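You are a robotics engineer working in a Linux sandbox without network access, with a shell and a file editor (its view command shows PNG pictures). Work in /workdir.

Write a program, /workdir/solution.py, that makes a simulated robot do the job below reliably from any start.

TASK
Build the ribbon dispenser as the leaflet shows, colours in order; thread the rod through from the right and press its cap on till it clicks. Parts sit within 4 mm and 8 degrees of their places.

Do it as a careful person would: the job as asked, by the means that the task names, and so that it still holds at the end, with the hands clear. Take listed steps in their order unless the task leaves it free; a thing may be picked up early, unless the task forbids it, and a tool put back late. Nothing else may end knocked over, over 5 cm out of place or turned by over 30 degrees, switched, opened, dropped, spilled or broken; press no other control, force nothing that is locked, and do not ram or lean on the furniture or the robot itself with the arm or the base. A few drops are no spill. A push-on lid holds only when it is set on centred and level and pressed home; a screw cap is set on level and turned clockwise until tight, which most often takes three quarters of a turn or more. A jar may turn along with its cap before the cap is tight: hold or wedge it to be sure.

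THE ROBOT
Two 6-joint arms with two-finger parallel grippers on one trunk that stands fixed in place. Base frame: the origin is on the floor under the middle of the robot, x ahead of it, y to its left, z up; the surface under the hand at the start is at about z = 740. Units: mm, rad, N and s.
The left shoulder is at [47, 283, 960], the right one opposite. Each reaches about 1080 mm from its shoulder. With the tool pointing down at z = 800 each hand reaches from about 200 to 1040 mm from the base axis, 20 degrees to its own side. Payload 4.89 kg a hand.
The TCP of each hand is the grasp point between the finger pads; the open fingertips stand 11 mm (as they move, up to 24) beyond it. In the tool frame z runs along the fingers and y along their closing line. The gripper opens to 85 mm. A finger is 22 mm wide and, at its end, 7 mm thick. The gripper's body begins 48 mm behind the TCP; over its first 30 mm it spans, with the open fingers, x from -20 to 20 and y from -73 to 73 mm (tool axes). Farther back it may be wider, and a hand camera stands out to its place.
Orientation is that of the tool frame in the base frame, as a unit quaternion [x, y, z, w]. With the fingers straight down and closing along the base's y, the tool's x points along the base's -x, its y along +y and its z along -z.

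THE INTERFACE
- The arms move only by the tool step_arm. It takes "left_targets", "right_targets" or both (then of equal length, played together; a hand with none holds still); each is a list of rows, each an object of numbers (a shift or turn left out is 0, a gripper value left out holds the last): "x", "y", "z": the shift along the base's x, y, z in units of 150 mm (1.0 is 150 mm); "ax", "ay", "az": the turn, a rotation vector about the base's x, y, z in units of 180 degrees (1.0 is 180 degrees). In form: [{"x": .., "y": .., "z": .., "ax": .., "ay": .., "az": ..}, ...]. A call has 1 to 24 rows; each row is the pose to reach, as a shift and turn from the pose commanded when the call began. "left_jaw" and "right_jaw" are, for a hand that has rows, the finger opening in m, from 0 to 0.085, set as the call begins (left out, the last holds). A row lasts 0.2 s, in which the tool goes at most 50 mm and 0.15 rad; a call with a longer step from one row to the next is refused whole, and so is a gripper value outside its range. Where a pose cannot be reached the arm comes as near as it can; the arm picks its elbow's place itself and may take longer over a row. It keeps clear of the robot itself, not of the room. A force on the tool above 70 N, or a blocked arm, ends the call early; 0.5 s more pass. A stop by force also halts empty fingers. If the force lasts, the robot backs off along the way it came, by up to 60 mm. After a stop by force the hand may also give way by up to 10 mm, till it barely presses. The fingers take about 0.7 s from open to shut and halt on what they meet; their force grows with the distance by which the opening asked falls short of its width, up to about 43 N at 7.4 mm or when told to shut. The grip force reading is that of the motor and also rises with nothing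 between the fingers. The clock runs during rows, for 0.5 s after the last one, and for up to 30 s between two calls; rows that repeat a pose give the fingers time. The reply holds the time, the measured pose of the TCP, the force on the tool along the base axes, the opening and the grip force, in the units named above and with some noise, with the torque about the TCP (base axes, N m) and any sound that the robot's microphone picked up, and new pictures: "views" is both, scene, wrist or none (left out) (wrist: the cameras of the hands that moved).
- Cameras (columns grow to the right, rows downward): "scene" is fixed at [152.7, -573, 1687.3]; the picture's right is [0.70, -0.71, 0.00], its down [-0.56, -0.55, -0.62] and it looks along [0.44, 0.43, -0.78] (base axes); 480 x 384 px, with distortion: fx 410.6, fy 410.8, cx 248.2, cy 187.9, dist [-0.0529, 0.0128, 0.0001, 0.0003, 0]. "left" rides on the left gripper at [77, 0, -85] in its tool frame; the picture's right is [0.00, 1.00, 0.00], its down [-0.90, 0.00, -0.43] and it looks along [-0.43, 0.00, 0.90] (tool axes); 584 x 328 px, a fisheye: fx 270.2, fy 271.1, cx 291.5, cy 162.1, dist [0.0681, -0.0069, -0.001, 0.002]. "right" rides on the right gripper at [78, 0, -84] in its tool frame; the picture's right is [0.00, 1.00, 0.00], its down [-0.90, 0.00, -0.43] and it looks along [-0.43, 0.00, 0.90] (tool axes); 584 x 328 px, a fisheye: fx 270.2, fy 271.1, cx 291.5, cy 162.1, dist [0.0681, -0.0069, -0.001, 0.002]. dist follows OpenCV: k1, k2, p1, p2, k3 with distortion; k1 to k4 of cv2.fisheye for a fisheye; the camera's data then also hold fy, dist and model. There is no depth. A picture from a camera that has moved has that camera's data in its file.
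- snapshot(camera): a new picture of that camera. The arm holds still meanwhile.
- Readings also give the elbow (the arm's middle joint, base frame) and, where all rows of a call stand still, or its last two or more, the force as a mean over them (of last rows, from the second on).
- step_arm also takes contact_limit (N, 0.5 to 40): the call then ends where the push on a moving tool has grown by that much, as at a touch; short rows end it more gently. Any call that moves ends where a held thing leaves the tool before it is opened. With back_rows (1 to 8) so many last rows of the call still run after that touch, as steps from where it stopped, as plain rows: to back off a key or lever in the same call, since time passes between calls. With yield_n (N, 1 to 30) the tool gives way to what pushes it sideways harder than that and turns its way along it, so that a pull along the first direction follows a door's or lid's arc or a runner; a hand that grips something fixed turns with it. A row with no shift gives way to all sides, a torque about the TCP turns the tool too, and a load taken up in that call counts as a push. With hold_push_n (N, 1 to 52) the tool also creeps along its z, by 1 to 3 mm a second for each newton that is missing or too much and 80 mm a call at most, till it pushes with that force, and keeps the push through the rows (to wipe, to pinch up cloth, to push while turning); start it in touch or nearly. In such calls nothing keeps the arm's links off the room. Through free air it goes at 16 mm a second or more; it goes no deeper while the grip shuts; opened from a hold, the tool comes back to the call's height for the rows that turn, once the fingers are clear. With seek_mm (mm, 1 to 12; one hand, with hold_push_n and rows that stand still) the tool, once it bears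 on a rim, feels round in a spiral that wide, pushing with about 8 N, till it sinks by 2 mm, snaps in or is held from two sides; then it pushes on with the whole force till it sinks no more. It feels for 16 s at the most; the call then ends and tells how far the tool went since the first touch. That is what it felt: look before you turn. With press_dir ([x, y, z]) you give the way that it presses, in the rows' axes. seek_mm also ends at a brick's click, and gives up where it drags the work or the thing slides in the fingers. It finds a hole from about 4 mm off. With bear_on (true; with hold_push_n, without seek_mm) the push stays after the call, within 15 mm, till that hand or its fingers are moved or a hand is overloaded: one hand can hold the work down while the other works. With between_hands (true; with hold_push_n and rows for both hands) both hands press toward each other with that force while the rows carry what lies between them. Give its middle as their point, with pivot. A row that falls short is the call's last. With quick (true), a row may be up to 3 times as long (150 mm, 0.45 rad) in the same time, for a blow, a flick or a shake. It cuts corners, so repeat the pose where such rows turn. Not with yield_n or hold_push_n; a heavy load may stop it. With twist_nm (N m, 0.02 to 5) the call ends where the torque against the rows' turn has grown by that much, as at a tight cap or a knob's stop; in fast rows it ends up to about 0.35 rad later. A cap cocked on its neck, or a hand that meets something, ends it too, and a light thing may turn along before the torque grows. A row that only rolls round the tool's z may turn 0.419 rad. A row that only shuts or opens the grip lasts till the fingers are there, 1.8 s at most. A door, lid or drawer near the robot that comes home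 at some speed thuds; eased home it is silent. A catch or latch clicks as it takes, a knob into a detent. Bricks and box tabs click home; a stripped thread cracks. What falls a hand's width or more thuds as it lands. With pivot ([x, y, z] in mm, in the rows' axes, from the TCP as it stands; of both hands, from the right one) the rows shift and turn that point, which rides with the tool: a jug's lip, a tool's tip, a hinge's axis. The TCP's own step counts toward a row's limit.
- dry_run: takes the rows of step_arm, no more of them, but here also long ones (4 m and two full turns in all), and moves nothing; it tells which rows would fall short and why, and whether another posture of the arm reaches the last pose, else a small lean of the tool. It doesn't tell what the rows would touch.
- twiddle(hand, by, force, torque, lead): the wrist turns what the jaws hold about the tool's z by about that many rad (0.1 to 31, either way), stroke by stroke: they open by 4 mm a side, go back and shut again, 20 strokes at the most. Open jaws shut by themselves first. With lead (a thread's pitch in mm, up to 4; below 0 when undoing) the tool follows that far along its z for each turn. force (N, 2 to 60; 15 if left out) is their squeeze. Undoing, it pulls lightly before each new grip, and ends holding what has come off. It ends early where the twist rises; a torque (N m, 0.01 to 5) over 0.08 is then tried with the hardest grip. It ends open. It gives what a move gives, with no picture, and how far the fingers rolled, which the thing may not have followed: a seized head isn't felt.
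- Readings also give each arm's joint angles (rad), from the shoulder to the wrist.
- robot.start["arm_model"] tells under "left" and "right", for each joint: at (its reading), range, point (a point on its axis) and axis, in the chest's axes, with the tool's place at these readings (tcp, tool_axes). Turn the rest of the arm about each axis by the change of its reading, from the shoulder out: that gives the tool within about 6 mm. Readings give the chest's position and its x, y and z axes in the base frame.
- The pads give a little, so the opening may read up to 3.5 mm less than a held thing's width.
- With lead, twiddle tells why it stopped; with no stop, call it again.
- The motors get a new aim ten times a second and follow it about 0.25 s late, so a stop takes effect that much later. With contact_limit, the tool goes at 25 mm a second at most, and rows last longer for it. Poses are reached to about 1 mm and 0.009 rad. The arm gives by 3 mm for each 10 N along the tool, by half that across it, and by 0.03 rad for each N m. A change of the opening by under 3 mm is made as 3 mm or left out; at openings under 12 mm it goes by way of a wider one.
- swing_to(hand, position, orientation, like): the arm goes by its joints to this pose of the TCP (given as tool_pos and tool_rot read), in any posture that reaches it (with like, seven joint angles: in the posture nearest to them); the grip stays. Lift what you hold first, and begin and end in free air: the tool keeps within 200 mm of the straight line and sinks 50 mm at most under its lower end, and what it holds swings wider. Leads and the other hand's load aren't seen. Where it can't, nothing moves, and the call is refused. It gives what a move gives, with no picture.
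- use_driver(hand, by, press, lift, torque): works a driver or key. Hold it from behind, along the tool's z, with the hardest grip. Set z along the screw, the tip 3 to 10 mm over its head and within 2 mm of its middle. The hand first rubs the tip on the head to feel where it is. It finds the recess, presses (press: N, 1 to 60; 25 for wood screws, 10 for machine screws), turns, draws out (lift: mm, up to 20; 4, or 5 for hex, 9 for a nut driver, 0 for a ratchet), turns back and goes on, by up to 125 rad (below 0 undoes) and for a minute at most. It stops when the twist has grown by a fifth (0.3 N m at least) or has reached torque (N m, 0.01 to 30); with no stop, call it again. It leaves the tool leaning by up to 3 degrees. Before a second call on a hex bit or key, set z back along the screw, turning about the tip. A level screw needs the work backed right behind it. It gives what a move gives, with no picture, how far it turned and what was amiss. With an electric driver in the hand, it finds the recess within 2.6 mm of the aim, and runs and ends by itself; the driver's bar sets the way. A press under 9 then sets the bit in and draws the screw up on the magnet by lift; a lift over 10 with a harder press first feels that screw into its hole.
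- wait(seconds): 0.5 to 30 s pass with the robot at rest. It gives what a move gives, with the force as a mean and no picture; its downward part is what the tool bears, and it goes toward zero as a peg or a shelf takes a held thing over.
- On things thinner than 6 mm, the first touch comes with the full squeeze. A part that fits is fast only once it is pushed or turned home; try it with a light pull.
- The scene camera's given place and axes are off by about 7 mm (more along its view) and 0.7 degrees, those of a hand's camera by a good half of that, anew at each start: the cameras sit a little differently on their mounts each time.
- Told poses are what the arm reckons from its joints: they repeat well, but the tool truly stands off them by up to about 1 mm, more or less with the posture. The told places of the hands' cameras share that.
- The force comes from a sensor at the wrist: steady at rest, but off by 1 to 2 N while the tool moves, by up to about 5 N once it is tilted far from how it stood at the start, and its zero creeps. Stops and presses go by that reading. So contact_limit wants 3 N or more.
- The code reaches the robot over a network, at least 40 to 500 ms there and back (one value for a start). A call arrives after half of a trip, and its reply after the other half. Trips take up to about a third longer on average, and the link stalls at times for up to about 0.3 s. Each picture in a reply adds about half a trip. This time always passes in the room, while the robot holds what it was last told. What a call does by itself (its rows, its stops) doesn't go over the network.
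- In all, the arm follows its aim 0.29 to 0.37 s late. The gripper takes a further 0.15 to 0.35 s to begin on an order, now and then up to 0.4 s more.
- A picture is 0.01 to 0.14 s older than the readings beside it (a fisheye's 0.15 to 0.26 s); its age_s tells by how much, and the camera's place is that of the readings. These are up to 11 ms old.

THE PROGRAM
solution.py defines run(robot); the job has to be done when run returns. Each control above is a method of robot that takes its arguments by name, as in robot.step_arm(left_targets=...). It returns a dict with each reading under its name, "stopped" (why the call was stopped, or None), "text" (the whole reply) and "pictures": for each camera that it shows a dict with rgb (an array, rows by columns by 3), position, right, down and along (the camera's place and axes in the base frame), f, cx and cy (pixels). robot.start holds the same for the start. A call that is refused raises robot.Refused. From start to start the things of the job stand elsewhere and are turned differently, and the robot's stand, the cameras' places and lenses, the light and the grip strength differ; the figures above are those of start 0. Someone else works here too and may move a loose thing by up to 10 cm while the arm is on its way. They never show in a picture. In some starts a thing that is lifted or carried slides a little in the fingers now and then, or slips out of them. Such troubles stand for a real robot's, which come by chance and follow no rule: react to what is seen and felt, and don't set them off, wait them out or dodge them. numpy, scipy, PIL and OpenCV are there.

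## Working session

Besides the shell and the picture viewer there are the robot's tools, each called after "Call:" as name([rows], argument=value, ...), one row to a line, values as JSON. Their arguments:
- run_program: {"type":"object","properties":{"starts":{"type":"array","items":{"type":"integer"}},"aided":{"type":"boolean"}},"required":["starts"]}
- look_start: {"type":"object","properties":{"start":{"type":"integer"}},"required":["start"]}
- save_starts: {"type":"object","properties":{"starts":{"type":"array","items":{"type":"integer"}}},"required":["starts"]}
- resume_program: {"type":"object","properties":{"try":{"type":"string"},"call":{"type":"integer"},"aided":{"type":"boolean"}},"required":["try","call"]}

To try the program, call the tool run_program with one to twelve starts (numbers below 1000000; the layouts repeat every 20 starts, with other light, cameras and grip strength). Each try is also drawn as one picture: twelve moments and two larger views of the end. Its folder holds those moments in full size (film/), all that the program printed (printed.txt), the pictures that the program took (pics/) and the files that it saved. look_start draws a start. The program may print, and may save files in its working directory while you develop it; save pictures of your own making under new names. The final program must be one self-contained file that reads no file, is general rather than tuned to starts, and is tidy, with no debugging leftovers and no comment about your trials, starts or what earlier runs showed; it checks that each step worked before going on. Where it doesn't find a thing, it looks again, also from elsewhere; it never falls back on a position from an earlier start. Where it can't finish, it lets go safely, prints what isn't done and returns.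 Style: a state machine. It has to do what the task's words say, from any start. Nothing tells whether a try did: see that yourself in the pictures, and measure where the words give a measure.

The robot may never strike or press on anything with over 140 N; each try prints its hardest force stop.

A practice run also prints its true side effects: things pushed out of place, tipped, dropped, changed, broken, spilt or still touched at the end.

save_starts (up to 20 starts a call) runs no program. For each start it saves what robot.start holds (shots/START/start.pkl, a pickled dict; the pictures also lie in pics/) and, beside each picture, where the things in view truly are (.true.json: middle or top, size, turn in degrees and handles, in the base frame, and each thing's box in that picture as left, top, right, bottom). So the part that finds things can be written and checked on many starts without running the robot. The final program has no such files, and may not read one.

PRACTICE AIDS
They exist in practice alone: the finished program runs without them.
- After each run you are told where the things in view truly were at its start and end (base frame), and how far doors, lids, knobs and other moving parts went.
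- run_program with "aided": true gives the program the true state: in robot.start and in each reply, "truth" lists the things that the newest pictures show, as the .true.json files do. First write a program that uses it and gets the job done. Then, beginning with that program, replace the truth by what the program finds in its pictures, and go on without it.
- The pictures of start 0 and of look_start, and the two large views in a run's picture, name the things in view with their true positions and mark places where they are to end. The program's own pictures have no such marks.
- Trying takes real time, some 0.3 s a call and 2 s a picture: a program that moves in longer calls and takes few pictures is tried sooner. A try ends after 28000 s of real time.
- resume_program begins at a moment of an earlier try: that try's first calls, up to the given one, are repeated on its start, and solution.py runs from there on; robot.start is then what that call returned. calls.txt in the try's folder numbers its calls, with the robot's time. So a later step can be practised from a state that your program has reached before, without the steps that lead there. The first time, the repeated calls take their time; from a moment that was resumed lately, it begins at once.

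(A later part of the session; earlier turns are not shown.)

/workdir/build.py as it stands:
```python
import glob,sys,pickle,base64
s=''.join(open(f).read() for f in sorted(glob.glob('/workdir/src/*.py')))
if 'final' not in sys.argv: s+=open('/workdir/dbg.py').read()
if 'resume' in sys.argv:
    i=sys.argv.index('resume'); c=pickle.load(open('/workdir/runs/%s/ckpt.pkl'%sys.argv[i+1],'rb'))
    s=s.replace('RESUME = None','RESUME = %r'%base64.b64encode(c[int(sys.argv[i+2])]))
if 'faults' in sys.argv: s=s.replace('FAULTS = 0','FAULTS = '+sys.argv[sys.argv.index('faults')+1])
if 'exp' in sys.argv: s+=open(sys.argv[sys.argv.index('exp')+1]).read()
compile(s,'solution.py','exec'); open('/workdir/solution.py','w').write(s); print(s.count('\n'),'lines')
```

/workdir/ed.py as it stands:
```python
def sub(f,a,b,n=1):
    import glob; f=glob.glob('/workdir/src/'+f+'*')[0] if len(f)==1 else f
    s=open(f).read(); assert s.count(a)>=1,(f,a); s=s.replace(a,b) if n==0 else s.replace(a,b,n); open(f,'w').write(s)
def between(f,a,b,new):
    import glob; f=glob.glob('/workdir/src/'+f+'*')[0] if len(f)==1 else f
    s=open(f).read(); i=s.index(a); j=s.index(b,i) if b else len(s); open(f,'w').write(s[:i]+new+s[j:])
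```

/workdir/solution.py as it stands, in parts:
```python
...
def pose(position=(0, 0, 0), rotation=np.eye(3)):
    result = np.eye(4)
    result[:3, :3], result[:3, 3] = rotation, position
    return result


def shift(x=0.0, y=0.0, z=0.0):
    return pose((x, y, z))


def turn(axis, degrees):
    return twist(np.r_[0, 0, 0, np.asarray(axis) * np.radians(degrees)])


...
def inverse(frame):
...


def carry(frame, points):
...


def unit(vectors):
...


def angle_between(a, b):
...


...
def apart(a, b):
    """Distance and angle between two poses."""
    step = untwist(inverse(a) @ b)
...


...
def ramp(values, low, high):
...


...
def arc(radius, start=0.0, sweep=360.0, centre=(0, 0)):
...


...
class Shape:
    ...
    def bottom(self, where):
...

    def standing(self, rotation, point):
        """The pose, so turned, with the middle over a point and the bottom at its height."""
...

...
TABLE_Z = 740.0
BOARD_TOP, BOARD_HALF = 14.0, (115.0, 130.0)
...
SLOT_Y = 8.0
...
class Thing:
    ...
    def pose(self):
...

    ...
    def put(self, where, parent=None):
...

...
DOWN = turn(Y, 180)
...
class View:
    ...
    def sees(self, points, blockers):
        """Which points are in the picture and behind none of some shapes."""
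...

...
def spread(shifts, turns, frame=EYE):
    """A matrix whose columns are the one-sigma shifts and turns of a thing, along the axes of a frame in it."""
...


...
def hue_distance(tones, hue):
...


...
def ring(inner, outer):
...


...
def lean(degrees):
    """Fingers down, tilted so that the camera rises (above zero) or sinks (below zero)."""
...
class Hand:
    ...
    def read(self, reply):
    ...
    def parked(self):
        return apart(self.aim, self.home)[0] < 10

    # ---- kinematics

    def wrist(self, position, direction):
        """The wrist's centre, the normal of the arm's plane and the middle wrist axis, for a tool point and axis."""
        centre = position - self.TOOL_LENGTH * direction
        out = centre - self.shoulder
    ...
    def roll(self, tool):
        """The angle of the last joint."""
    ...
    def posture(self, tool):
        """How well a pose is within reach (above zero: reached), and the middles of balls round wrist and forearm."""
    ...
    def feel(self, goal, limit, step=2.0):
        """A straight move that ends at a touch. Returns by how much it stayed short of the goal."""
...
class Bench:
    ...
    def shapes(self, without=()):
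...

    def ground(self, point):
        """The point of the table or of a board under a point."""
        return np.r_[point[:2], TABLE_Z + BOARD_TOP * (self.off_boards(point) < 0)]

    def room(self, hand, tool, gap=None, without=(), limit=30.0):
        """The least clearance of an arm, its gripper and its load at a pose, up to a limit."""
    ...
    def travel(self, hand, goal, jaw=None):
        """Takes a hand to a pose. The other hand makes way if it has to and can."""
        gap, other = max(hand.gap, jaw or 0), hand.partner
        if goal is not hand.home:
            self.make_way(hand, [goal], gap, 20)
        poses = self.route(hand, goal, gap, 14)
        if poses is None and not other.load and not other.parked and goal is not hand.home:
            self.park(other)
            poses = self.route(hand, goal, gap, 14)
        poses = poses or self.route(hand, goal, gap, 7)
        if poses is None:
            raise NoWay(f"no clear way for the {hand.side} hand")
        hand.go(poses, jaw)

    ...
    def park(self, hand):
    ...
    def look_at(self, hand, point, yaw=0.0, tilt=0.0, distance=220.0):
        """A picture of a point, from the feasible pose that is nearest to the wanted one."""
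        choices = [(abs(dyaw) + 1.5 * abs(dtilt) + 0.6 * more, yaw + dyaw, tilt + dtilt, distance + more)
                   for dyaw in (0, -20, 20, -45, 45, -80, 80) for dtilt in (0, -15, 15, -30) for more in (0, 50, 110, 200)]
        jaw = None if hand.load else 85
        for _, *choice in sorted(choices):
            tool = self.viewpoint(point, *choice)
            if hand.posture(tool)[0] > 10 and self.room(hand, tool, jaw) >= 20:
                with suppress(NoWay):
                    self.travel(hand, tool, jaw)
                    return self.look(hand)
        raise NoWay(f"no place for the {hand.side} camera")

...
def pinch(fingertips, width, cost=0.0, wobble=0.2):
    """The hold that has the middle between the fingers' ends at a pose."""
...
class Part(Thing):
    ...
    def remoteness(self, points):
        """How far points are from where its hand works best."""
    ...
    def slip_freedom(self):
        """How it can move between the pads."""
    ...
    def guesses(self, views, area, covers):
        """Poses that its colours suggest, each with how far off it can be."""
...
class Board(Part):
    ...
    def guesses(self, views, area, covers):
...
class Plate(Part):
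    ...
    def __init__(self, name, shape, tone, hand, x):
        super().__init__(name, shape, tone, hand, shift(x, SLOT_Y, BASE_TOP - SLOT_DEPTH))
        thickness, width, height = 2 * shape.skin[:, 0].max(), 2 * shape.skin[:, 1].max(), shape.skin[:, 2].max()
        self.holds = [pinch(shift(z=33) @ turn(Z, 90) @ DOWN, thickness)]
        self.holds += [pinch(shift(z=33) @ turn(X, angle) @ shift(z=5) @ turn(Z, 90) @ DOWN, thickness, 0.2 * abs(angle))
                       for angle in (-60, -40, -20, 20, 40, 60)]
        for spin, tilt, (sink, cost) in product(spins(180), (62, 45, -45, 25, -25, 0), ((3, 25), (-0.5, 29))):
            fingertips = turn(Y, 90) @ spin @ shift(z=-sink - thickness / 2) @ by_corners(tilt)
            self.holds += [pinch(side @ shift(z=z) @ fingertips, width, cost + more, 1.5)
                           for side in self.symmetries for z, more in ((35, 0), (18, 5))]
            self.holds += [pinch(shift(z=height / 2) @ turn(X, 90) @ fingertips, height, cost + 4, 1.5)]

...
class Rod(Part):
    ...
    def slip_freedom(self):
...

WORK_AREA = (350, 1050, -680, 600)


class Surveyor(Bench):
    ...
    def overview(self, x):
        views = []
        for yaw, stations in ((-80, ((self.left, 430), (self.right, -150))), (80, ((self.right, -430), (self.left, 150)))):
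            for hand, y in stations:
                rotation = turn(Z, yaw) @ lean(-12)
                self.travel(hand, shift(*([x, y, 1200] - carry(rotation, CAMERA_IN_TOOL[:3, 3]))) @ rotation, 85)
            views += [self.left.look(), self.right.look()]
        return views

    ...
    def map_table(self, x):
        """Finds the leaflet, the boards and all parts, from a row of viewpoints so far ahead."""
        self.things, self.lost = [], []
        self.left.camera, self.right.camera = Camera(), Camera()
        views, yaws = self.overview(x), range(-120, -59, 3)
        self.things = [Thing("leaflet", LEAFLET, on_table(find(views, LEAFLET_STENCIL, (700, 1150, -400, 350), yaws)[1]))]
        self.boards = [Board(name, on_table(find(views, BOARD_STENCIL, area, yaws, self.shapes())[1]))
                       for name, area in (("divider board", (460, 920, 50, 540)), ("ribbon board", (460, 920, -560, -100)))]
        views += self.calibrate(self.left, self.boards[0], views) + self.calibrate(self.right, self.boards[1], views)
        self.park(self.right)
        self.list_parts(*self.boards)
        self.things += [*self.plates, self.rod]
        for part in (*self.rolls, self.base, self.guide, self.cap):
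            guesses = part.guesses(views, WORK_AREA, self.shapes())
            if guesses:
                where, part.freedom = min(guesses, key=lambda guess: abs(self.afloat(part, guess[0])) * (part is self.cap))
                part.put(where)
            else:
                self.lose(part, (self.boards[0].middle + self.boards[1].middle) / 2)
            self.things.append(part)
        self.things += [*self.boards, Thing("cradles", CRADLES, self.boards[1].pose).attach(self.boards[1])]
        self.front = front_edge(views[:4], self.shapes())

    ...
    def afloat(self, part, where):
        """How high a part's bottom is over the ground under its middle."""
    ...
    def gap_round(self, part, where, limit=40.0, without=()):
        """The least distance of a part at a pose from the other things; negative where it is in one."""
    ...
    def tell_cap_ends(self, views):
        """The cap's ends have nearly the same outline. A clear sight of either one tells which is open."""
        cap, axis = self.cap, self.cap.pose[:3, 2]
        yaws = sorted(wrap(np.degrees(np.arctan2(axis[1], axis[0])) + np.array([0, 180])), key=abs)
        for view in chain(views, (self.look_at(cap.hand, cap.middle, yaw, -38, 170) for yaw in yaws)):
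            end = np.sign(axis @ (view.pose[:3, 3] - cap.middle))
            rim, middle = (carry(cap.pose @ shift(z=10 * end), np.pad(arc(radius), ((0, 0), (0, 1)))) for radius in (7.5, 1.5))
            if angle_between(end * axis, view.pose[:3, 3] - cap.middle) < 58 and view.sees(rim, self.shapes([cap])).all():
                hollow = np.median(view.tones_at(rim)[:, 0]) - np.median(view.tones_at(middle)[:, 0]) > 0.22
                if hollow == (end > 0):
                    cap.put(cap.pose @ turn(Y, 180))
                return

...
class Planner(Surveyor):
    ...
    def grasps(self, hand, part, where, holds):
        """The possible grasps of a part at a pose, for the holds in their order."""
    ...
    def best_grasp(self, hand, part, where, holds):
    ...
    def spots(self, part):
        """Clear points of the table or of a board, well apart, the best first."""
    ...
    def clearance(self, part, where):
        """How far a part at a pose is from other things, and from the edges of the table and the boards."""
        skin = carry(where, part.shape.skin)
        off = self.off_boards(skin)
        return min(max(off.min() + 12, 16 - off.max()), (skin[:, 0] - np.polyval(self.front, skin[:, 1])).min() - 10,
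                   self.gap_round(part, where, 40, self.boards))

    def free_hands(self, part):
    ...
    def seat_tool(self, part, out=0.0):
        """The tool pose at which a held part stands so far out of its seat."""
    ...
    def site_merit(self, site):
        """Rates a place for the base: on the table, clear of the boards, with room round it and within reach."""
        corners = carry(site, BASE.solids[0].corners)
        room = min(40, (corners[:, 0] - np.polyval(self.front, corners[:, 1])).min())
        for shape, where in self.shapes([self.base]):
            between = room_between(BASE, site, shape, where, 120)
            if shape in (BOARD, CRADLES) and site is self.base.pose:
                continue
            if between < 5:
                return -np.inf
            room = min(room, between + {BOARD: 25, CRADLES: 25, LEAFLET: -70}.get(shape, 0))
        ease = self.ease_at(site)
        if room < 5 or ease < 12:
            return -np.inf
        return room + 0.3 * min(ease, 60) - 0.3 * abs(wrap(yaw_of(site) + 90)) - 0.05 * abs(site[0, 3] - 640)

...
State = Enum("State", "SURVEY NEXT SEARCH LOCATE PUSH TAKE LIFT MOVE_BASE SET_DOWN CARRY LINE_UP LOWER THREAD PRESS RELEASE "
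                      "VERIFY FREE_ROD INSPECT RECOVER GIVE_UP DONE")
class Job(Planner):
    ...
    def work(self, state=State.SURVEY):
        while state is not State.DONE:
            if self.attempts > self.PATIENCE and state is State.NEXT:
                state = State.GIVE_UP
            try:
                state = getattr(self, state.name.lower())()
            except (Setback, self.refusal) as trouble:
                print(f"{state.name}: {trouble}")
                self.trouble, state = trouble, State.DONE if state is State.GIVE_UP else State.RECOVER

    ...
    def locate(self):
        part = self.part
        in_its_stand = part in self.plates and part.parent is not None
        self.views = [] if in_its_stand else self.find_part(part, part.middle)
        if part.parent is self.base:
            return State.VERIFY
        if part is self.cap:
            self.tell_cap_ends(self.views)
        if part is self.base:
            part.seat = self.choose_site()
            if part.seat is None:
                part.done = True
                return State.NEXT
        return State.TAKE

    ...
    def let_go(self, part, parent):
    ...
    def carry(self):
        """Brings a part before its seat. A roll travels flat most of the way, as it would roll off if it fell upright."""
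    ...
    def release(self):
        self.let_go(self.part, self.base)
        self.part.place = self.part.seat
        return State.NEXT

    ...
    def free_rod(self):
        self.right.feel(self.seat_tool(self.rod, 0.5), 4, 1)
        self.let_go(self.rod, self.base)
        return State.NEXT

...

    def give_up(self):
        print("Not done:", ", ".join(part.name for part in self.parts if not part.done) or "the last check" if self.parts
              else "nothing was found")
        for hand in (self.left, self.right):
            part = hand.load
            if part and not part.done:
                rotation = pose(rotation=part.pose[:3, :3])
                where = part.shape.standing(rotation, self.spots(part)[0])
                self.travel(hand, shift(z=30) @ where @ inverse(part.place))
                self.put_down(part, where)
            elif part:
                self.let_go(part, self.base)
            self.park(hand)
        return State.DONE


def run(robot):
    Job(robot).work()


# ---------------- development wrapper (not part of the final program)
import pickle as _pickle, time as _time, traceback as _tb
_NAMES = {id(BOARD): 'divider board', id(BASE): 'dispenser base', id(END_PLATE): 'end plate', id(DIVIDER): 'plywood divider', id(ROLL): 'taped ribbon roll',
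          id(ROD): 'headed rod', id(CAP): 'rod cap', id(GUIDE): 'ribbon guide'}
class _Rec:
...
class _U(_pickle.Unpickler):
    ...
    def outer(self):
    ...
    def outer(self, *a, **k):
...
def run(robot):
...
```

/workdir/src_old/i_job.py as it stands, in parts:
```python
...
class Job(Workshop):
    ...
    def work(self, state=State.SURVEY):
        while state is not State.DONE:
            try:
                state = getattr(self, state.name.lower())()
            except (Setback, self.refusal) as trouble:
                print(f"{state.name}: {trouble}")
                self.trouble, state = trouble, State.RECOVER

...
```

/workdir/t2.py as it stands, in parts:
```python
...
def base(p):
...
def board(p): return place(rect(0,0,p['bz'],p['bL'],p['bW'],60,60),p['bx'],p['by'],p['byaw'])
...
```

```bash
cd /workdir && cp -r src src_021
python - <<'E'
from ed import *
between('i','    def give_up(self):','def run(robot)','''    def give_up(self):
        undone = [part.name for part in self.parts if not part.done]
        print("Not done:", ", ".join(undone or ["the last check" if self.parts else "anything"]))
        for hand in (self.left, self.right):
            with suppress(Setback, self.refusal):
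                if hand.load:
                    self.lay_aside(hand.load)
                self.park(hand)
        return State.DONE

    def lay_aside(self, part):
        """Lets go of a part: in its seat, else on a clear spot, else on whatever is under it."""
        hand = part.parent
        if not part.done:
            for spot in self.spots(part):
                with suppress(NoWay):
                    where = part.shape.standing(pose(rotation=part.pose[:3, :3]), spot + 30 * Z)
                    self.travel(hand, where @ inverse(part.place))
                    break
            hand.feel(shift(z=TABLE_Z - 4 - part.shape.bottom(part.pose)) @ hand.aim, 4, 3)
        self.let_go(part, None)


''')
sub('i','self.trouble, state = trouble, State.DONE if state is State.GIVE_UP else State.RECOVER','self.trouble, state = trouble, State.RECOVER')
sub('i','''        self.part.place = self.part.seat
''','')
sub('i','self.seat_tool(self.rod, 0.5), 4, 1)','self.seat_tool(self.rod, 1.5), 4, 1)')
E
python build.py final; python -m pyflakes solution.py 2>&1 | head; python -m pycodestyle --max-line-length=120 solution.py 2>&1 | tail -3; awk 'length>120{print NR": "length}' solution.py | wc -l; awk 'length>120{print NR": "$0}' solution.py; python - <<'E'
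import re,collections
s=open('/workdir/solution.py').read()
names=set(re.findall(r'def (\w+)',s))|set(re.findall(r'^(\w+)(?:, \w+)* = ',s,re.M))|set(re.findall(r'self\.(\w+)',s))|set(re.findall(r'import (\w+)',s))
c=collections.Counter(re.findall(r'\w+',s))
print([n for n in names if c[n]<2])
E
```

```text
2140 lines
python3.13: No module named pyflakes
python3.13: No module named pycodestyle
33
126:         self.skin = np.concatenate([np.linspace(a, b, 2 + int(np.linalg.norm(b - a) / 30)) for a, b, _, _ in self.edges])
407:         return local[..., :2] * (angle * np.polyval(self.lens, angle ** 2) / radius)[..., None] * self.focal + self.centre
589:         """Robust least squares on the nearest steps. With a camera, the fingertips count and its mount is solved for."""
662:     return ramp(0.08 * tones[..., 1] + 0.12 * tones[..., 2], 0.005, 0.016) * ramp(hue_distance(tones, (0.08, 0.12)), 0.4, 0.25)
725: CAP_STENCILS = [Stencil(30, 2, [top + 17], [(1, cherry, ring(0, 9)), (-1, cherry, ring(22, 29))]) for top in (0, BOARD_TOP)]
832:             cells = np.rint((points - self.centre) / [self.CELL, self.CELL, self.LAYER]).astype(int) + [self.rim, self.rim, 0]
931:         elbow = self.shoulder + along * unit(out) + np.sqrt(self.UPPER_ARM ** 2 - along ** 2) * unit(np.cross(out, normal))
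933:         ease = min(self.UPPER_ARM + self.FOREARM - 8 - span, span - 260, 3 * (self.ROLL_RANGE - 6 - abs(self.roll(tool))),
1047: # ====================================================================== the workbench: what is where, and how to get there
1066:         return np.min([(abs(carry(inverse(board.pose), points)[..., :2]) - BOARD_HALF).max(-1) for board in self.boards], 0)
1114:         if not other.load and not other.parked and any(self.room(hand, tool, gap, self.things) < margin for tool in poses):
1164:                    for dyaw in (0, -20, 20, -45, 45, -80, 80) for dtilt in (0, -15, 15, -30) for more in (0, 50, 110, 200)]
1334:         self.holds += [pinch(shift(z=33) @ turn(X, angle) @ shift(z=5) @ turn(Z, 90) @ DOWN, thickness, 0.2 * abs(angle))
1397:     holds += [pinch(shift(-3, aside) @ turn(Y, 90) @ turn(Z, 90) @ DOWN, 20.0, 18 + abs(aside), 0.5) for aside in (0, 4, -4)]
1435:         for yaw, stations in ((-80, ((self.left, 430), (self.right, -150))), (80, ((self.right, -430), (self.left, 150)))):
1468:         self.things = [Thing("leaflet", LEAFLET, on_table(find(views, LEAFLET_STENCIL, (700, 1150, -400, 350), yaws)[1]))]
1470:                        for name, area in (("divider board", (460, 920, 50, 540)), ("ribbon board", (460, 920, -560, -100)))]
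1478:                 where, part.freedom = min(guesses, key=lambda guess: abs(self.afloat(part, guess[0])) * (part is self.cap))
1532:         return [fit for fit in fits if fit.count > 0.15 * len(part.shape.points) and part.shape.bottom(fit.pose) > TABLE_Z - 9
1546:             if flat_fit.score > fit.score - (0.15 if afloat < -3 else 0.06) and self.gap_round(part, flat_fit.pose) > -2.5:
1583:             rim, middle = (carry(cap.pose @ shift(z=10 * end), np.pad(arc(radius), ((0, 0), (0, 1)))) for radius in (7.5, 1.5))
1584:             if angle_between(end * axis, view.pose[:3, 3] - cap.middle) < 58 and view.sees(rim, self.shapes([cap])).all():
1616:             wide = (self.fit(part, views, shift(z=-drop) @ part.pose, 3 * part.slip_freedom(), 0.2) for drop in (12, 24))
1625:         play = np.c_[spread((0.7, 0.7, 0.7), (1.2, 1.2, 1.2), shift(*part.shape.middle)), np.r_[part.seat[0, :3], 0, 0, 0]]
1703:         points = np.array([self.ground(point) for point in product(range(480, 831, 25), range(-480, 481, 25), [TABLE_Z])])
1709:         usable = (abs(self.off_boards(points)) > 45) & (points[:, 0] - np.polyval(self.front, points[:, 1]) > 70) & (rooms > 45)
1728:         picks = [self.best_grasp(hand, part, part.pose, [hold]) for hand in self.free_hands(part) for hold in part.holds]
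1733:             if self.clearance(part, where) >= 20 and all(any(self.grasps(part.hand, part, near, seating)) for near in nearby):
1757:         ways.sort(key=lambda way: 0.1 * part.remoteness(part.middle + way) - self.clearance(part, shift(*way) @ part.pose))
1780:             poses = [self.base.pose @ shift(x, SLOT_Y, height) @ turn(Y, tilt) @ attitude for tilt in (-90, -60, -30, 0)]
1781:             if all(hand.posture(tool)[0] > 5 and self.room(hand, tool, without=[hand.partner], limit=15) >= 15 for tool in poses):
1826: State = Enum("State", "SURVEY NEXT SEARCH LOCATE PUSH TAKE LIFT MOVE_BASE SET_DOWN CARRY LINE_UP LOWER THREAD PRESS RELEASE "
1999:         """Brings a part before its seat. A roll travels flat most of the way, as it would roll off if it fell upright."""
['line_up', 'survey', 'locate', 'numpy', 'verify', 'recover', 'give_up', 'thread', 'set_down', 'release', 'press', 'inspect', 'free_rod', 'run', 'lift', 'move_base']
```

```bash
cd /workdir && python - <<'E'
from ed import *
sub('a','''        self.skin = np.concatenate([np.linspace(a, b, 2 + int(np.linalg.norm(b - a) / 30)) for a, b, _, _ in self.edges])''',
'''        self.skin = np.concatenate([np.linspace(a, b, 2 + int(np.linalg.norm(b - a) / 30)) for a, b, *_ in self.edges])''')
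sub('c','''        return local[..., :2] * (angle * np.polyval(self.lens, angle ** 2) / radius)[..., None] * self.focal + self.centre''',
'''        scale = angle * np.polyval(self.lens, angle ** 2) / radius
        return local[..., :2] * scale[..., None] * self.focal + self.centre''')
sub('c','Robust least squares on the nearest steps. With a camera, the fingertips count and its mount is solved for.','Robust least squares on the nearest steps. Given a camera, the fingertips count and its mount is found.')
sub('d','''    return ramp(0.08 * tones[..., 1] + 0.12 * tones[..., 2], 0.005, 0.016) * ramp(hue_distance(tones, (0.08, 0.12)), 0.4, 0.25)''',
'''    warmth = 0.08 * tones[..., 1] + 0.12 * tones[..., 2]
    return ramp(warmth, 0.005, 0.016) * ramp(hue_distance(tones, (0.08, 0.12)), 0.4, 0.25)''')
sub('d','''(-1, cherry, ring(22, 29))]) for top in (0, BOARD_TOP)]''','''(-1, cherry, ring(22, 29))])
                for top in (0, BOARD_TOP)]''')
sub('d','''            cells = np.rint((points - self.centre) / [self.CELL, self.CELL, self.LAYER]).astype(int) + [self.rim, self.rim, 0]
            for direction, (x, y, z) in zip(directions % self.DIRECTIONS, cells):''','''            cells = np.rint((points - self.centre) / [self.CELL, self.CELL, self.LAYER]).astype(int)
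            for direction, (x, y, z) in zip(directions % self.DIRECTIONS, cells + [self.rim, self.rim, 0]):''')
sub('e','''        elbow = self.shoulder + along * unit(out) + np.sqrt(self.UPPER_ARM ** 2 - along ** 2) * unit(np.cross(out, normal))
''','''        aside = np.sqrt(self.UPPER_ARM ** 2 - along ** 2)
        elbow = self.shoulder + along * unit(out) + aside * unit(np.cross(out, normal))
''')
sub('e','''        ease = min(self.UPPER_ARM + self.FOREARM - 8 - span, span - 260, 3 * (self.ROLL_RANGE - 6 - abs(self.roll(tool))),
                   3 * (75 - abs(90 - angle_between(tool[:3, 2], normal))), 3 * (140 - fold))
''','''        bend = abs(90 - angle_between(tool[:3, 2], normal))
        ease = min(self.UPPER_ARM + self.FOREARM - 8 - span, span - 260,
                   3 * min(self.ROLL_RANGE - 6 - abs(self.roll(tool)), 75 - bend, 140 - fold))
''')
sub('f','the workbench: what is where, and how to get there','what is where, and how to get there')
sub('f','''        return np.min([(abs(carry(inverse(board.pose), points)[..., :2]) - BOARD_HALF).max(-1) for board in self.boards], 0)''',
'''        local = np.array([carry(inverse(board.pose), points)[..., :2] for board in self.boards])
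        return (abs(local) - BOARD_HALF).max(-1).min(0)''')
sub('f','''        if not other.load and not other.parked and any(self.room(hand, tool, gap, self.things) < margin for tool in poses):
            self.park(other)''','''        if other.idle and any(self.room(hand, tool, gap, self.things) < margin for tool in poses):
            self.park(other)''')
sub('f','''if poses is None and not other.load and not other.parked and goal is not hand.home:''','''if poses is None and other.idle and goal is not hand.home:''')
sub('e','''        return apart(self.aim, self.home)[0] < 10
''','''        return apart(self.aim, self.home)[0] < 10

    @property
    def idle(self):
        """Whether it hangs over the work with nothing in it."""
        return not self.load and not self.parked
''')
sub('f','''        choices = [(abs(dyaw) + 1.5 * abs(dtilt) + 0.6 * more, yaw + dyaw, tilt + dtilt, distance + more)
                   for dyaw in (0, -20, 20, -45, 45, -80, 80) for dtilt in (0, -15, 15, -30) for more in (0, 50, 110, 200)]''',
'''        changes = product((0, -20, 20, -45, 45, -80, 80), (0, -15, 15, -30), (0, 50, 110, 200))
        choices = [(abs(dyaw) + 1.5 * abs(dtilt) + 0.6 * more, yaw + dyaw, tilt + dtilt, distance + more)
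                   for dyaw, dtilt, more in changes]''')
sub('g','''        self.holds = [pinch(shift(z=33) @ turn(Z, 90) @ DOWN, thickness)]
        self.holds += [pinch(shift(z=33) @ turn(X, angle) @ shift(z=5) @ turn(Z, 90) @ DOWN, thickness, 0.2 * abs(angle))''',
'''        by_faces = turn(Z, 90) @ DOWN
        self.holds = [pinch(shift(z=33) @ by_faces, thickness)]
        self.holds += [pinch(shift(z=33) @ turn(X, angle) @ shift(z=5) @ by_faces, thickness, 0.2 * abs(angle))''')
sub('g','''20.0, 18 + abs(aside), 0.5) for aside in (0, 4, -4)]''','''20.0, 18 + abs(aside), 0.5)
              for aside in (0, 4, -4)]''')
sub('h','''        for yaw, stations in ((-80, ((self.left, 430), (self.right, -150))), (80, ((self.right, -430), (self.left, 150)))):
            for hand, y in stations:
''','''        for outer in (self.left, self.right):
            rotation = turn(Z, -80 * outer.sign) @ lean(-12)
            for hand, y in ((outer, 430 * outer.sign), (outer.partner, -150 * outer.sign)):
''')
sub('h','''                rotation = turn(Z, yaw) @ lean(-12)
                self.travel(hand, shift(*([x, y''','''                self.travel(hand, shift(*([x, y''')
sub('h','''WORK_AREA = (350, 1050, -680, 600)
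''','''# Where things are looked for, as x0, x1, y0, y1.
WORK_AREA = (350, 1050, -680, 600)
LEAFLET_AREA = (700, 1150, -400, 350)
BOARD_AREAS = {"divider board": (460, 920, 50, 540), "ribbon board": (460, 920, -560, -100)}
''')
sub('h','(700, 1150, -400, 350), yaws)','LEAFLET_AREA, yaws)')
sub('h','''for name, area in (("divider board", (460, 920, 50, 540)), ("ribbon board", (460, 920, -560, -100)))]''','''for name, area in BOARD_AREAS.items()]''')
sub('h','''            if guesses:
                where, part.freedom = min(guesses, key=lambda guess: abs(self.afloat(part, guess[0])) * (part is self.cap))
                part.put(where)''','''            if part is self.cap:
                guesses.sort(key=lambda guess: abs(self.afloat(self.cap, guess[0])))
            if guesses:
                where, part.freedom = guesses[0]
                part.put(where)''')
sub('h','''        return [fit for fit in fits if fit.count > 0.15 * len(part.shape.points) and part.shape.bottom(fit.pose) > TABLE_Z - 9
''','''        return [fit for fit in fits
                if fit.count > 0.15 * len(part.shape.points) and part.shape.bottom(fit.pose) > TABLE_Z - 9
''')
sub('h','''            if flat_fit.score > fit.score - (0.15 if afloat < -3 else 0.06) and self.gap_round(part, flat_fit.pose) > -2.5:''',
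'''            leeway = 0.15 if afloat < -3 else 0.06
            if flat_fit.score > fit.score - leeway and self.gap_round(part, flat_fit.pose) > -2.5:''')
sub('h','''            end = np.sign(axis @ (view.pose[:3, 3] - cap.middle))
            rim, middle = (carry(cap.pose @ shift(z=10 * end), np.pad(arc(radius), ((0, 0), (0, 1)))) for radius in (7.5, 1.5))
            if angle_between(end * axis, view.pose[:3, 3] - cap.middle) < 58 and view.sees(rim, self.shapes([cap])).all():''',
'''            sight = view.pose[:3, 3] - cap.middle
            end = np.sign(axis @ sight)
            face = cap.pose @ shift(z=10 * end)
            rim, middle = (carry(face, np.pad(arc(radius), ((0, 0), (0, 1)))) for radius in (7.5, 1.5))
            if angle_between(end * axis, sight) < 58 and view.sees(rim, self.shapes([cap])).all():''')
sub('h','''            wide = (self.fit(part, views, shift(z=-drop) @ part.pose, 3 * part.slip_freedom(), 0.2) for drop in (12, 24))
            fit = max(fit, *wide, key=lambda fit: fit.score)''','''            slid = (self.fit(part, views, shift(z=-drop) @ part.pose, far.freedom, 0.2) for drop in (12, 24))
            fit = max(fit, *slid, key=lambda fit: fit.score)''')
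sub('h','''        play = np.c_[spread((0.7, 0.7, 0.7), (1.2, 1.2, 1.2), shift(*part.shape.middle)), np.r_[part.seat[0, :3], 0, 0, 0]]''',
'''        along_rod = np.r_[part.seat[0, :3], 0, 0, 0]
        play = np.c_[spread((0.7, 0.7, 0.7), (1.2, 1.2, 1.2), shift(*part.shape.middle)), along_rod]''')
sub('h','''        points = np.array([self.ground(point) for point in product(range(480, 831, 25), range(-480, 481, 25), [TABLE_Z])])
''','''        grid = product(range(480, 831, 25), range(-480, 481, 25), [TABLE_Z])
        points = np.array([self.ground(point) for point in grid])
''')
sub('h','''(points[:, 0] - np.polyval(self.front, points[:, 1]) > 70) & (rooms > 45)''','''(self.inland(points) > 70) & (rooms > 45)''')
sub('h','''(skin[:, 0] - np.polyval(self.front, skin[:, 1])).min() - 10,''','''self.inland(skin).min() - 10,''')
sub('h','''        room = min(40, (corners[:, 0] - np.polyval(self.front, corners[:, 1])).min())''','''        room = min(40, self.inland(corners).min())''')
sub('f','''    def ground(self, point):''','''    def inland(self, points):
        """How far points lie behind the table's near edge."""
        return points[:, 0] - np.polyval(self.front, points[:, 1])

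    def ground(self, point):''')
sub('h','''        picks = [self.best_grasp(hand, part, part.pose, [hold]) for hand in self.free_hands(part) for hold in part.holds]''',
'''        picks = [self.best_grasp(hand, part, part.pose, [hold])
                 for hand, hold in product(self.free_hands(part), part.holds)]''')
sub('h','''            if self.clearance(part, where) >= 20 and all(any(self.grasps(part.hand, part, near, seating)) for near in nearby):''',
'''            reachable = (any(self.grasps(part.hand, part, near, seating)) for near in nearby)
            if self.clearance(part, where) >= 20 and all(reachable):''')
sub('h','''        ways.sort(key=lambda way: 0.1 * part.remoteness(part.middle + way) - self.clearance(part, shift(*way) @ part.pose))''',
'''        ways.sort(key=lambda way: 0.1 * part.remoteness(part.middle + way)
                  - self.clearance(part, shift(*way) @ part.pose))''')
sub('h','''            poses = [self.base.pose @ shift(x, SLOT_Y, height) @ turn(Y, tilt) @ attitude for tilt in (-90, -60, -30, 0)]
            if all(hand.posture(tool)[0] > 5 and self.room(hand, tool, without=[hand.partner], limit=15) >= 15 for tool in poses):''',
'''            place = self.base.pose @ shift(x, SLOT_Y, height)
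            poses = [place @ turn(Y, tilt) @ attitude for tilt in (-90, -60, -30, 0)]
            if all(hand.posture(tool)[0] > 5 and self.room(hand, tool, without=[hand.partner], limit=15) >= 15
                   for tool in poses):''')
sub('i','''LINE_UP LOWER THREAD PRESS RELEASE "
                      "VERIFY''','''LINE_UP LOWER THREAD "
                      "PRESS RELEASE VERIFY''')
sub('i','''Brings a part before its seat. A roll travels flat most of the way, as it would roll off if it fell upright.''','''Brings a part before its seat. A roll goes flat most of the way, as it would roll off if it fell upright.''')
# docstrings of the states
for name,doc in dict(locate="Measures where the part lies. For the base, also decides where it is to stand.",
    push="Pushes a part that no hold can reach into the open.",
    take="Looks once more from above, sinks round the part and checks by the opening that it is held.",
    move_base="Carries the base low over the table to its site.",
    set_down="Lays an awkwardly held part on a clear spot, to be taken anew.",
    line_up="Measures how the part sits in the fingers and brings it in line with its seat.",
    lower="Lowers a part into its seat by feel.",
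    verify="Checks in pictures that the part that was let go sits in its seat.",
    free_rod="Lets go of the rod's head, in the middle of the play that the cap leaves it.",
    inspect="Looks the whole dispenser over and takes the hands away.",
    give_up="Says what is left, empties the hands and takes them away.").items():
    sub('i',f'    def {name}(self):\n',f'    def {name}(self):\n        """{doc}"""\n')
E
python build.py final;  awk 'length>120{print NR": "$0}' solution.py; python build.py; (python mock.py 3 2>&1 | tail -1) & (python mock.py 12 2>&1 | tail -1); wait
```

```text
2185 lines
2297 lines
3 calls 289 pics 101 clock 783 cpu 25
12 calls 301 pics 105 clock 820 cpu 27
```

```bash
cd /workdir && python build.py faults .4
```

```text
2297 lines
```

Call:
run_program(starts=[47,48,49,50,53,54,55,56,57,58,59,60], aided=true)

```text
start 47: the program ran to its end; ended at 1096 s after 303 calls; force stops 0; side effects: none; picture: runs/025_start47/film.png
truly, at the start (base frame, mm): dispenser base middle [664.0, -80.0, 758.0], turned 47.0 degrees; end plate middle [739.0, 289.0, 776.0], turned -92.0 degrees; end plate middle [737.0, 228.0, 776.0], turned -92.0 degrees; plywood divider middle [819.0, 286.0, 773.0], turned -92.0 degrees; plywood divider middle [817.0, 232.0, 773.0], turned -92.0 degrees; plywood divider middle [815.0, 178.0, 773.0], turned -92.0 degrees; plywood divider middle [813.0, 124.0, 773.0], turned -92.0 degrees; taped ribbon roll middle [809.0, -488.0, 752.0], turned -38.0 degrees; taped ribbon roll middle [673.0, -318.0, 766.0], turned -114.0 degrees; taped ribbon roll middle [500.0, -310.0, 752.0], turned -16.0 degrees; taped ribbon roll middle [635.0, -419.0, 766.0], turned -96.0 degrees; taped ribbon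 roll middle [865.0, -158.0, 752.0], turned 66.0 degrees; headed rod middle [553.0, -366.0, 768.0], turned -100.0 degrees; ribbon guide middle [614.0, 245.0, 767.0], turned -121.0 degrees; rod cap middle [742.0, 163.0, 764.0], turned -82.0 degrees; ribbon board middle [654.0, -376.0, 755.0], turned -96.0 degrees
truly, at the end (base frame, mm): dispenser base middle [654.0, -84.0, 758.0], turned -90.0 degrees; end plate middle [662.0, -3.0, 784.0], turned -90.0 degrees; end plate middle [662.0, -167.0, 784.0], turned -90.0 degrees; plywood divider middle [819.0, 286.0, 773.0], turned -92.0 degrees; plywood divider middle [817.0, 232.0, 773.0], turned -92.0 degrees; plywood divider middle [788.0, -43.0, 742.0], turned -167.0 degrees; plywood divider middle [662.0, -36.0, 781.0], turned -90.0 degrees; taped ribbon roll middle [809.0, -488.0, 752.0], turned -38.0 degrees; taped ribbon roll middle [673.0, -318.0, 766.0], turned -114.0 degrees; taped ribbon roll middle [500.0, -310.0, 752.0], turned -16.0 degrees; taped ribbon roll middle [635.0, -419.0, 766.0], turned -96.0 degrees; headed rod middle [553.0, -366.0, 768.0], turned -100.0 degrees; ribbon guide middle [614.0, 245.0, 767.0], turned -121.0 degrees; rod cap middle [742.0, 163.0, 764.0], turned -82.0 degrees; ribbon board middle [654.0, -376.0, 755.0], turned -96.0 degrees; satin petal box middle [560.0, -755.0, 755.0], turned -91.0 degrees
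de
END calls 303 real 1375 cpu 411 clock 1096.3
                                                                                                                                                                                                                                                                                                                                                                                                                                                                                                                                                                                                                                                                                                                                                                                                                                                                                                                                                                                                                                                                                                                                                                                                                                                                                                                                                                                                                                                                                                                                                                                                                                                                                                                                                                                                                                                                                                                                                                                                                                                                                                                                                                                                                                                                                                                                                                                                                                                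                                                                                                  .

start 48: the program ran to its end; ended at 1163 s after 503 calls; force stops 0; side effects: none; picture: runs/025_start48/film.png
truly, at the start (base frame, mm): dispenser base middle [622.0, 7.0, 758.0], turned -90.0 degrees; end plate middle [594.0, 418.0, 776.0], turned -85.0 degrees; end plate middle [599.0, 357.0, 776.0], turned -85.0 degrees; plywood divider middle [673.0, 426.0, 773.0], turned -85.0 degrees; plywood divider middle [678.0, 372.0, 773.0], turned -85.0 degrees; plywood divider middle [683.0, 318.0, 773.0], turned -85.0 degrees; plywood divider middle [688.0, 264.0, 773.0], turned -85.0 degrees; taped ribbon roll middle [584.0, -399.0, 759.0], turned 84.0 degrees; taped ribbon roll middle [598.0, -201.0, 766.0], turned 49.0 degrees; taped ribbon roll middle [472.0, -36.0, 752.0], turned 8.0 degrees; taped ribbon roll middle [589.0, -301.0, 766.0], turned -102.0 degrees; taped ribbon roll middle [412.0, -219.0, 752.0], turned -80.0 degrees; headed rod middle [513.0, -241.0, 768.0], turned -106.0 degrees; ribbon guide middle [486.0, 147.0, 761.0], turned -99.0 degrees; rod cap middle [583.0, 314.0, 764.0], turned -10.0 degrees; divider board middle [596.0, 337.0, 747.0], turned -85.0 degrees
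truly, at the end (base frame, mm): dispenser base middle [622.0, 7.0, 758.0], turned -90.0 degrees; end plate middle [630.0, 89.0, 784.0], turned -90.0 degrees; end plate middle [630.0, -75.0, 784.0], turned -90.0 degrees; plywood divider middle [630.0, -41.0, 781.0], turned -90.0 degrees; plywood divider middle [630.0, -9.0, 781.0], turned -90.0 degrees; plywood divider middle [630.0, 23.0, 781.0], turned -90.0 degrees; plywood divider middle [630.0, 55.0, 781.0], turned -90.0 degrees; taped ribbon roll middle [630.0, 71.0, 790.0], turned 0.0 degrees; taped ribbon roll middle [629.0, 39.0, 790.0], turned -180.0 degrees; taped ribbon roll middle [630.0, 7.0, 790.0], turned 0.0 degrees; taped ribbon roll middle [629.0, -25.0, 790.0], turned -180.0 degrees; taped ribbon roll middle [629.0, -57.0, 790.0], turned 0.0 degrees; headed rod middle [630.0, 3.0, 789.0], turned -178.0 degrees; ribbon guide middle [580.0, 7.0, 775.0], turned -90.0 degrees; rod cap middle [630.0, 103.0, 789.0], turned 180.0 degrees; satin petal box middle [460.0, -655.0, 755.0], turned -91.0 degrees
t.
END calls 503 real 1157 cpu 101 clock 1162.8
                                                                                                                                                                                                                                                                                                                                                                                                                                                                                                                                                                                                                                                                                                                                                                                                                                                                                                                                                                                                                                                                                                                                                                                                                                                                                                                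                                                                                                                                                                                                                                                                                                                                                                                                                                                                                                                                                                                                                                                                                                                                                                                                                                                                                                                                                                                                                                                                                                                                                                                                                                  .

start 49: the program ran to its end; ended at 1461 s after 558 calls; force stops 0; side effects: none; picture: runs/025_start49/film.png
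truly, at the start (base frame, mm): dispenser base middle [712.0, 95.0, 758.0], turned -157.0 degrees; end plate middle [751.0, 459.0, 776.0], turned -94.0 degrees; end plate middle [747.0, 398.0, 776.0], turned -94.0 degrees; plywood divider middle [831.0, 453.0, 773.0], turned -94.0 degrees; plywood divider middle [827.0, 400.0, 773.0], turned -94.0 degrees; plywood divider middle [824.0, 346.0, 773.0], turned -94.0 degrees; plywood divider middle [821.0, 292.0, 773.0], turned -94.0 degrees; taped ribbon roll middle [714.0, -378.0, 752.0], turned -139.0 degrees; taped ribbon roll middle [708.0, -147.0, 766.0], turned -90.0 degrees; taped ribbon roll middle [811.0, -232.0, 766.0], turned -42.0 degrees; taped ribbon roll middle [690.0, -239.0, 766.0], turned -62.0 degrees; taped ribbon roll middle [849.0, -376.0, 752.0], turned 148.0 degrees; headed rod middle [621.0, -195.0, 768.0], turned -92.0 degrees; ribbon guide middle [563.0, 283.0, 753.0], turned 94.0 degrees; rod cap middle [715.0, 360.0, 764.0], turned 47.0 degrees; ribbon board middle [723.0, -192.0, 755.0], turned -90.0 degrees
truly, at the end (base frame, mm): dispenser base middle [692.0, 92.0, 758.0], turned -90.0 degrees; end plate middle [700.0, 174.0, 784.0], turned -90.0 degrees; end plate middle [699.0, 11.0, 784.0], turned -90.0 degrees; plywood divider middle [699.0, 45.0, 781.0], turned -90.0 degrees; plywood divider middle [699.0, 76.0, 781.0], turned -90.0 degrees; taped ribbon roll middle [701.0, 156.0, 790.0], turned -1.0 degrees; taped ribbon roll middle [700.0, 125.0, 790.0], turned 180.0 degrees; taped ribbon roll middle [700.0, 93.0, 790.0], turned 0.0 degrees; taped ribbon roll middle [700.0, 61.0, 790.0], turned 180.0 degrees; taped ribbon roll middle [700.0, 30.0, 790.0], turned 0.0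 degrees; headed rod middle [699.0, 90.0, 789.0], turned -89.0 degrees; ribbon guide middle [650.0, 93.0, 775.0], turned 90.0 degrees; rod cap middle [700.0, 189.0, 789.0], turned 180.0 degrees; satin petal box middle [610.0, -605.0, 755.0], turned -91.0 degrees; hair clip box middle [710.0, -605.0, 756.0], turned -90.0 degrees; divider board middle [741.0, 378.0, 747.0], turned -94.0 degrees
t.
END calls 558 real 1381 cpu 124 clock 1460.9
                                                                                                                                                                                                                                                                                                                                                                                                                                                                                                                                                                                                                                                                                                                                                                                                                                                                                                                                                                                                                                                                                                                                                                                                                                                                                                                                                                                                                                                                                                                                                                                                                                                                                                                                                                                                                                                                                                                                                                                                                                    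                                                                                                                                                                                                                                                                                                                                                                                                                                                                                                              .

start 50: the program ran to its end; ended at 1216 s after 509 calls; force stops 0; side effects: none; picture: runs/025_start50/film.png
truly, at the start (base frame, mm): dispenser base middle [764.0, -17.0, 758.0], turned -141.0 degrees; end plate middle [842.0, 336.0, 776.0], turned -101.0 degrees; end plate middle [831.0, 276.0, 776.0], turned -101.0 degrees; plywood divider middle [921.0, 321.0, 773.0], turned -101.0 degrees; plywood divider middle [911.0, 268.0, 773.0], turned -101.0 degrees; plywood divider middle [901.0, 215.0, 773.0], turned -101.0 degrees; plywood divider middle [891.0, 162.0, 773.0], turned -101.0 degrees; taped ribbon roll middle [852.0, -492.0, 752.0], turned -70.0 degrees; taped ribbon roll middle [748.0, -254.0, 766.0], turned 89.0 degrees; taped ribbon roll middle [881.0, -361.0, 766.0], turned 111.0 degrees; taped ribbon roll middle [758.0, -368.0, 766.0], turned -158.0 degrees; taped ribbon roll middle [890.0, -228.0, 766.0], turned 175.0 degrees; headed rod middle [676.0, -323.0, 768.0], turned -86.0 degrees; ribbon guide middle [963.0, 163.0, 753.0], turned -111.0 degrees; rod cap middle [770.0, 239.0, 764.0], turned 106.0 degrees; ribbon board middle [778.0, -315.0, 755.0], turned -87.0 degrees
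truly, at the end (base frame, mm): dispenser base middle [680.0, -9.0, 758.0], turned -90.0 degrees; end plate middle [688.0, 73.0, 784.0], turned -90.0 degrees; end plate middle [688.0, -92.0, 784.0], turned -90.0 degrees; plywood divider middle [688.0, -57.0, 781.0], turned -90.0 degrees; plywood divider middle [688.0, -26.0, 781.0], turned -90.0 degrees; plywood divider middle [688.0, 7.0, 781.0], turned -90.0 degrees; taped ribbon roll middle [689.0, 55.0, 790.0], turned 180.0 degrees; taped ribbon roll middle [687.0, 23.0, 790.0], turned 180.0 degrees; taped ribbon roll middle [688.0, -10.0, 790.0], turned 180.0 degrees; taped ribbon roll middle [687.0, -42.0, 790.0], turned 0.0 degrees; taped ribbon roll middle [687.0, -72.0, 790.0], turned 0.0 degrees; headed rod middle [688.0, -12.0, 789.0], turned -168.0 degrees; ribbon guide middle [638.0, -10.0, 775.0], turned 90.0 degrees; rod cap middle [689.0, 87.0, 789.0], turned 180.0 degrees; satin petal box middle [660.0, -705.0, 755.0], turned -91.0 degrees; ribbon board middle [778.0, -315.0, 755.0], turned -87.0 degrees
t.
END calls 509 real 1283 cpu 147 clock 1215.6
                                                                                                                                                                                                                                                                                                                                                                                                                                                                                                                                                                                                                                                                                                                                                                                                                                                                                                                                                                                                                                                                                                                                                                                                                                                                                                            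                                                                                                                                                                                                                                                                                                                                                                                                                                                                                                                                                                                                                                                                                                                                                                                                                                                                                                                                                                                                                                                                                                                                                                                                                                      .

start 53: the program ran to its end; ended at 1231 s after 510 calls; force stops 0; side effects: none; picture: runs/025_start53/film.png
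truly, at the start (base frame, mm): dispenser base middle [564.0, -154.0, 758.0], turned 50.0 degrees; end plate middle [620.0, 237.0, 776.0], turned -84.0 degrees; end plate middle [626.0, 176.0, 776.0], turned -84.0 degrees; plywood divider middle [700.0, 245.0, 773.0], turned -84.0 degrees; plywood divider middle [705.0, 191.0, 773.0], turned -84.0 degrees; plywood divider middle [711.0, 138.0, 773.0], turned -84.0 degrees; plywood divider middle [716.0, 84.0, 773.0], turned -84.0 degrees; taped ribbon roll middle [645.0, -541.0, 762.0], turned 87.0 degrees; taped ribbon roll middle [526.0, -389.0, 766.0], turned -2.0 degrees; taped ribbon roll middle [713.0, -377.0, 763.0], turned -16.0 degrees; taped ribbon roll middle [562.0, -460.0, 766.0], turned -88.0 degrees; taped ribbon roll middle [759.0, -266.0, 752.0], turned 167.0 degrees; headed rod middle [473.0, -421.0, 768.0], turned -90.0 degrees; ribbon guide middle [712.0, 303.0, 753.0], turned -167.0 degrees; rod cap middle [634.0, 97.0, 764.0], turned -84.0 degrees; ribbon board middle [575.0, -415.0, 755.0], turned -88.0 degrees
truly, at the end (base frame, mm): dispenser base middle [639.0, -88.0, 758.0], turned -90.0 degrees; end plate middle [647.0, -6.0, 784.0], turned -90.0 degrees; end plate middle [647.0, -170.0, 784.0], turned -90.0 degrees; plywood divider middle [647.0, -136.0, 781.0], turned -90.0 degrees; plywood divider middle [647.0, -104.0, 781.0], turned -90.0 degrees; plywood divider middle [647.0, -72.0, 781.0], turned -90.0 degrees; plywood divider middle [647.0, -40.0, 781.0], turned -90.0 degrees; taped ribbon roll middle [646.0, -24.0, 790.0], turned 180.0 degrees; taped ribbon roll middle [648.0, -55.0, 790.0], turned 0.0 degrees; taped ribbon roll middle [646.0, -87.0, 790.0], turned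 0.0 degrees; taped ribbon roll middle [648.0, -120.0, 790.0], turned 0.0 degrees; taped ribbon roll middle [646.0, -150.0, 790.0], turned -180.0 degrees; headed rod middle [647.0, -91.0, 789.0], turned -163.0 degrees; ribbon guide middle [597.0, -88.0, 775.0], turned -90.0 degrees; rod cap middle [647.0, 8.0, 789.0], turned 0.0 degrees; ribbon board middle [575.0, -415.0, 755.0], turned -88.0 degrees
t.
END calls 510 real 1230 cpu 120 clock 1230.9
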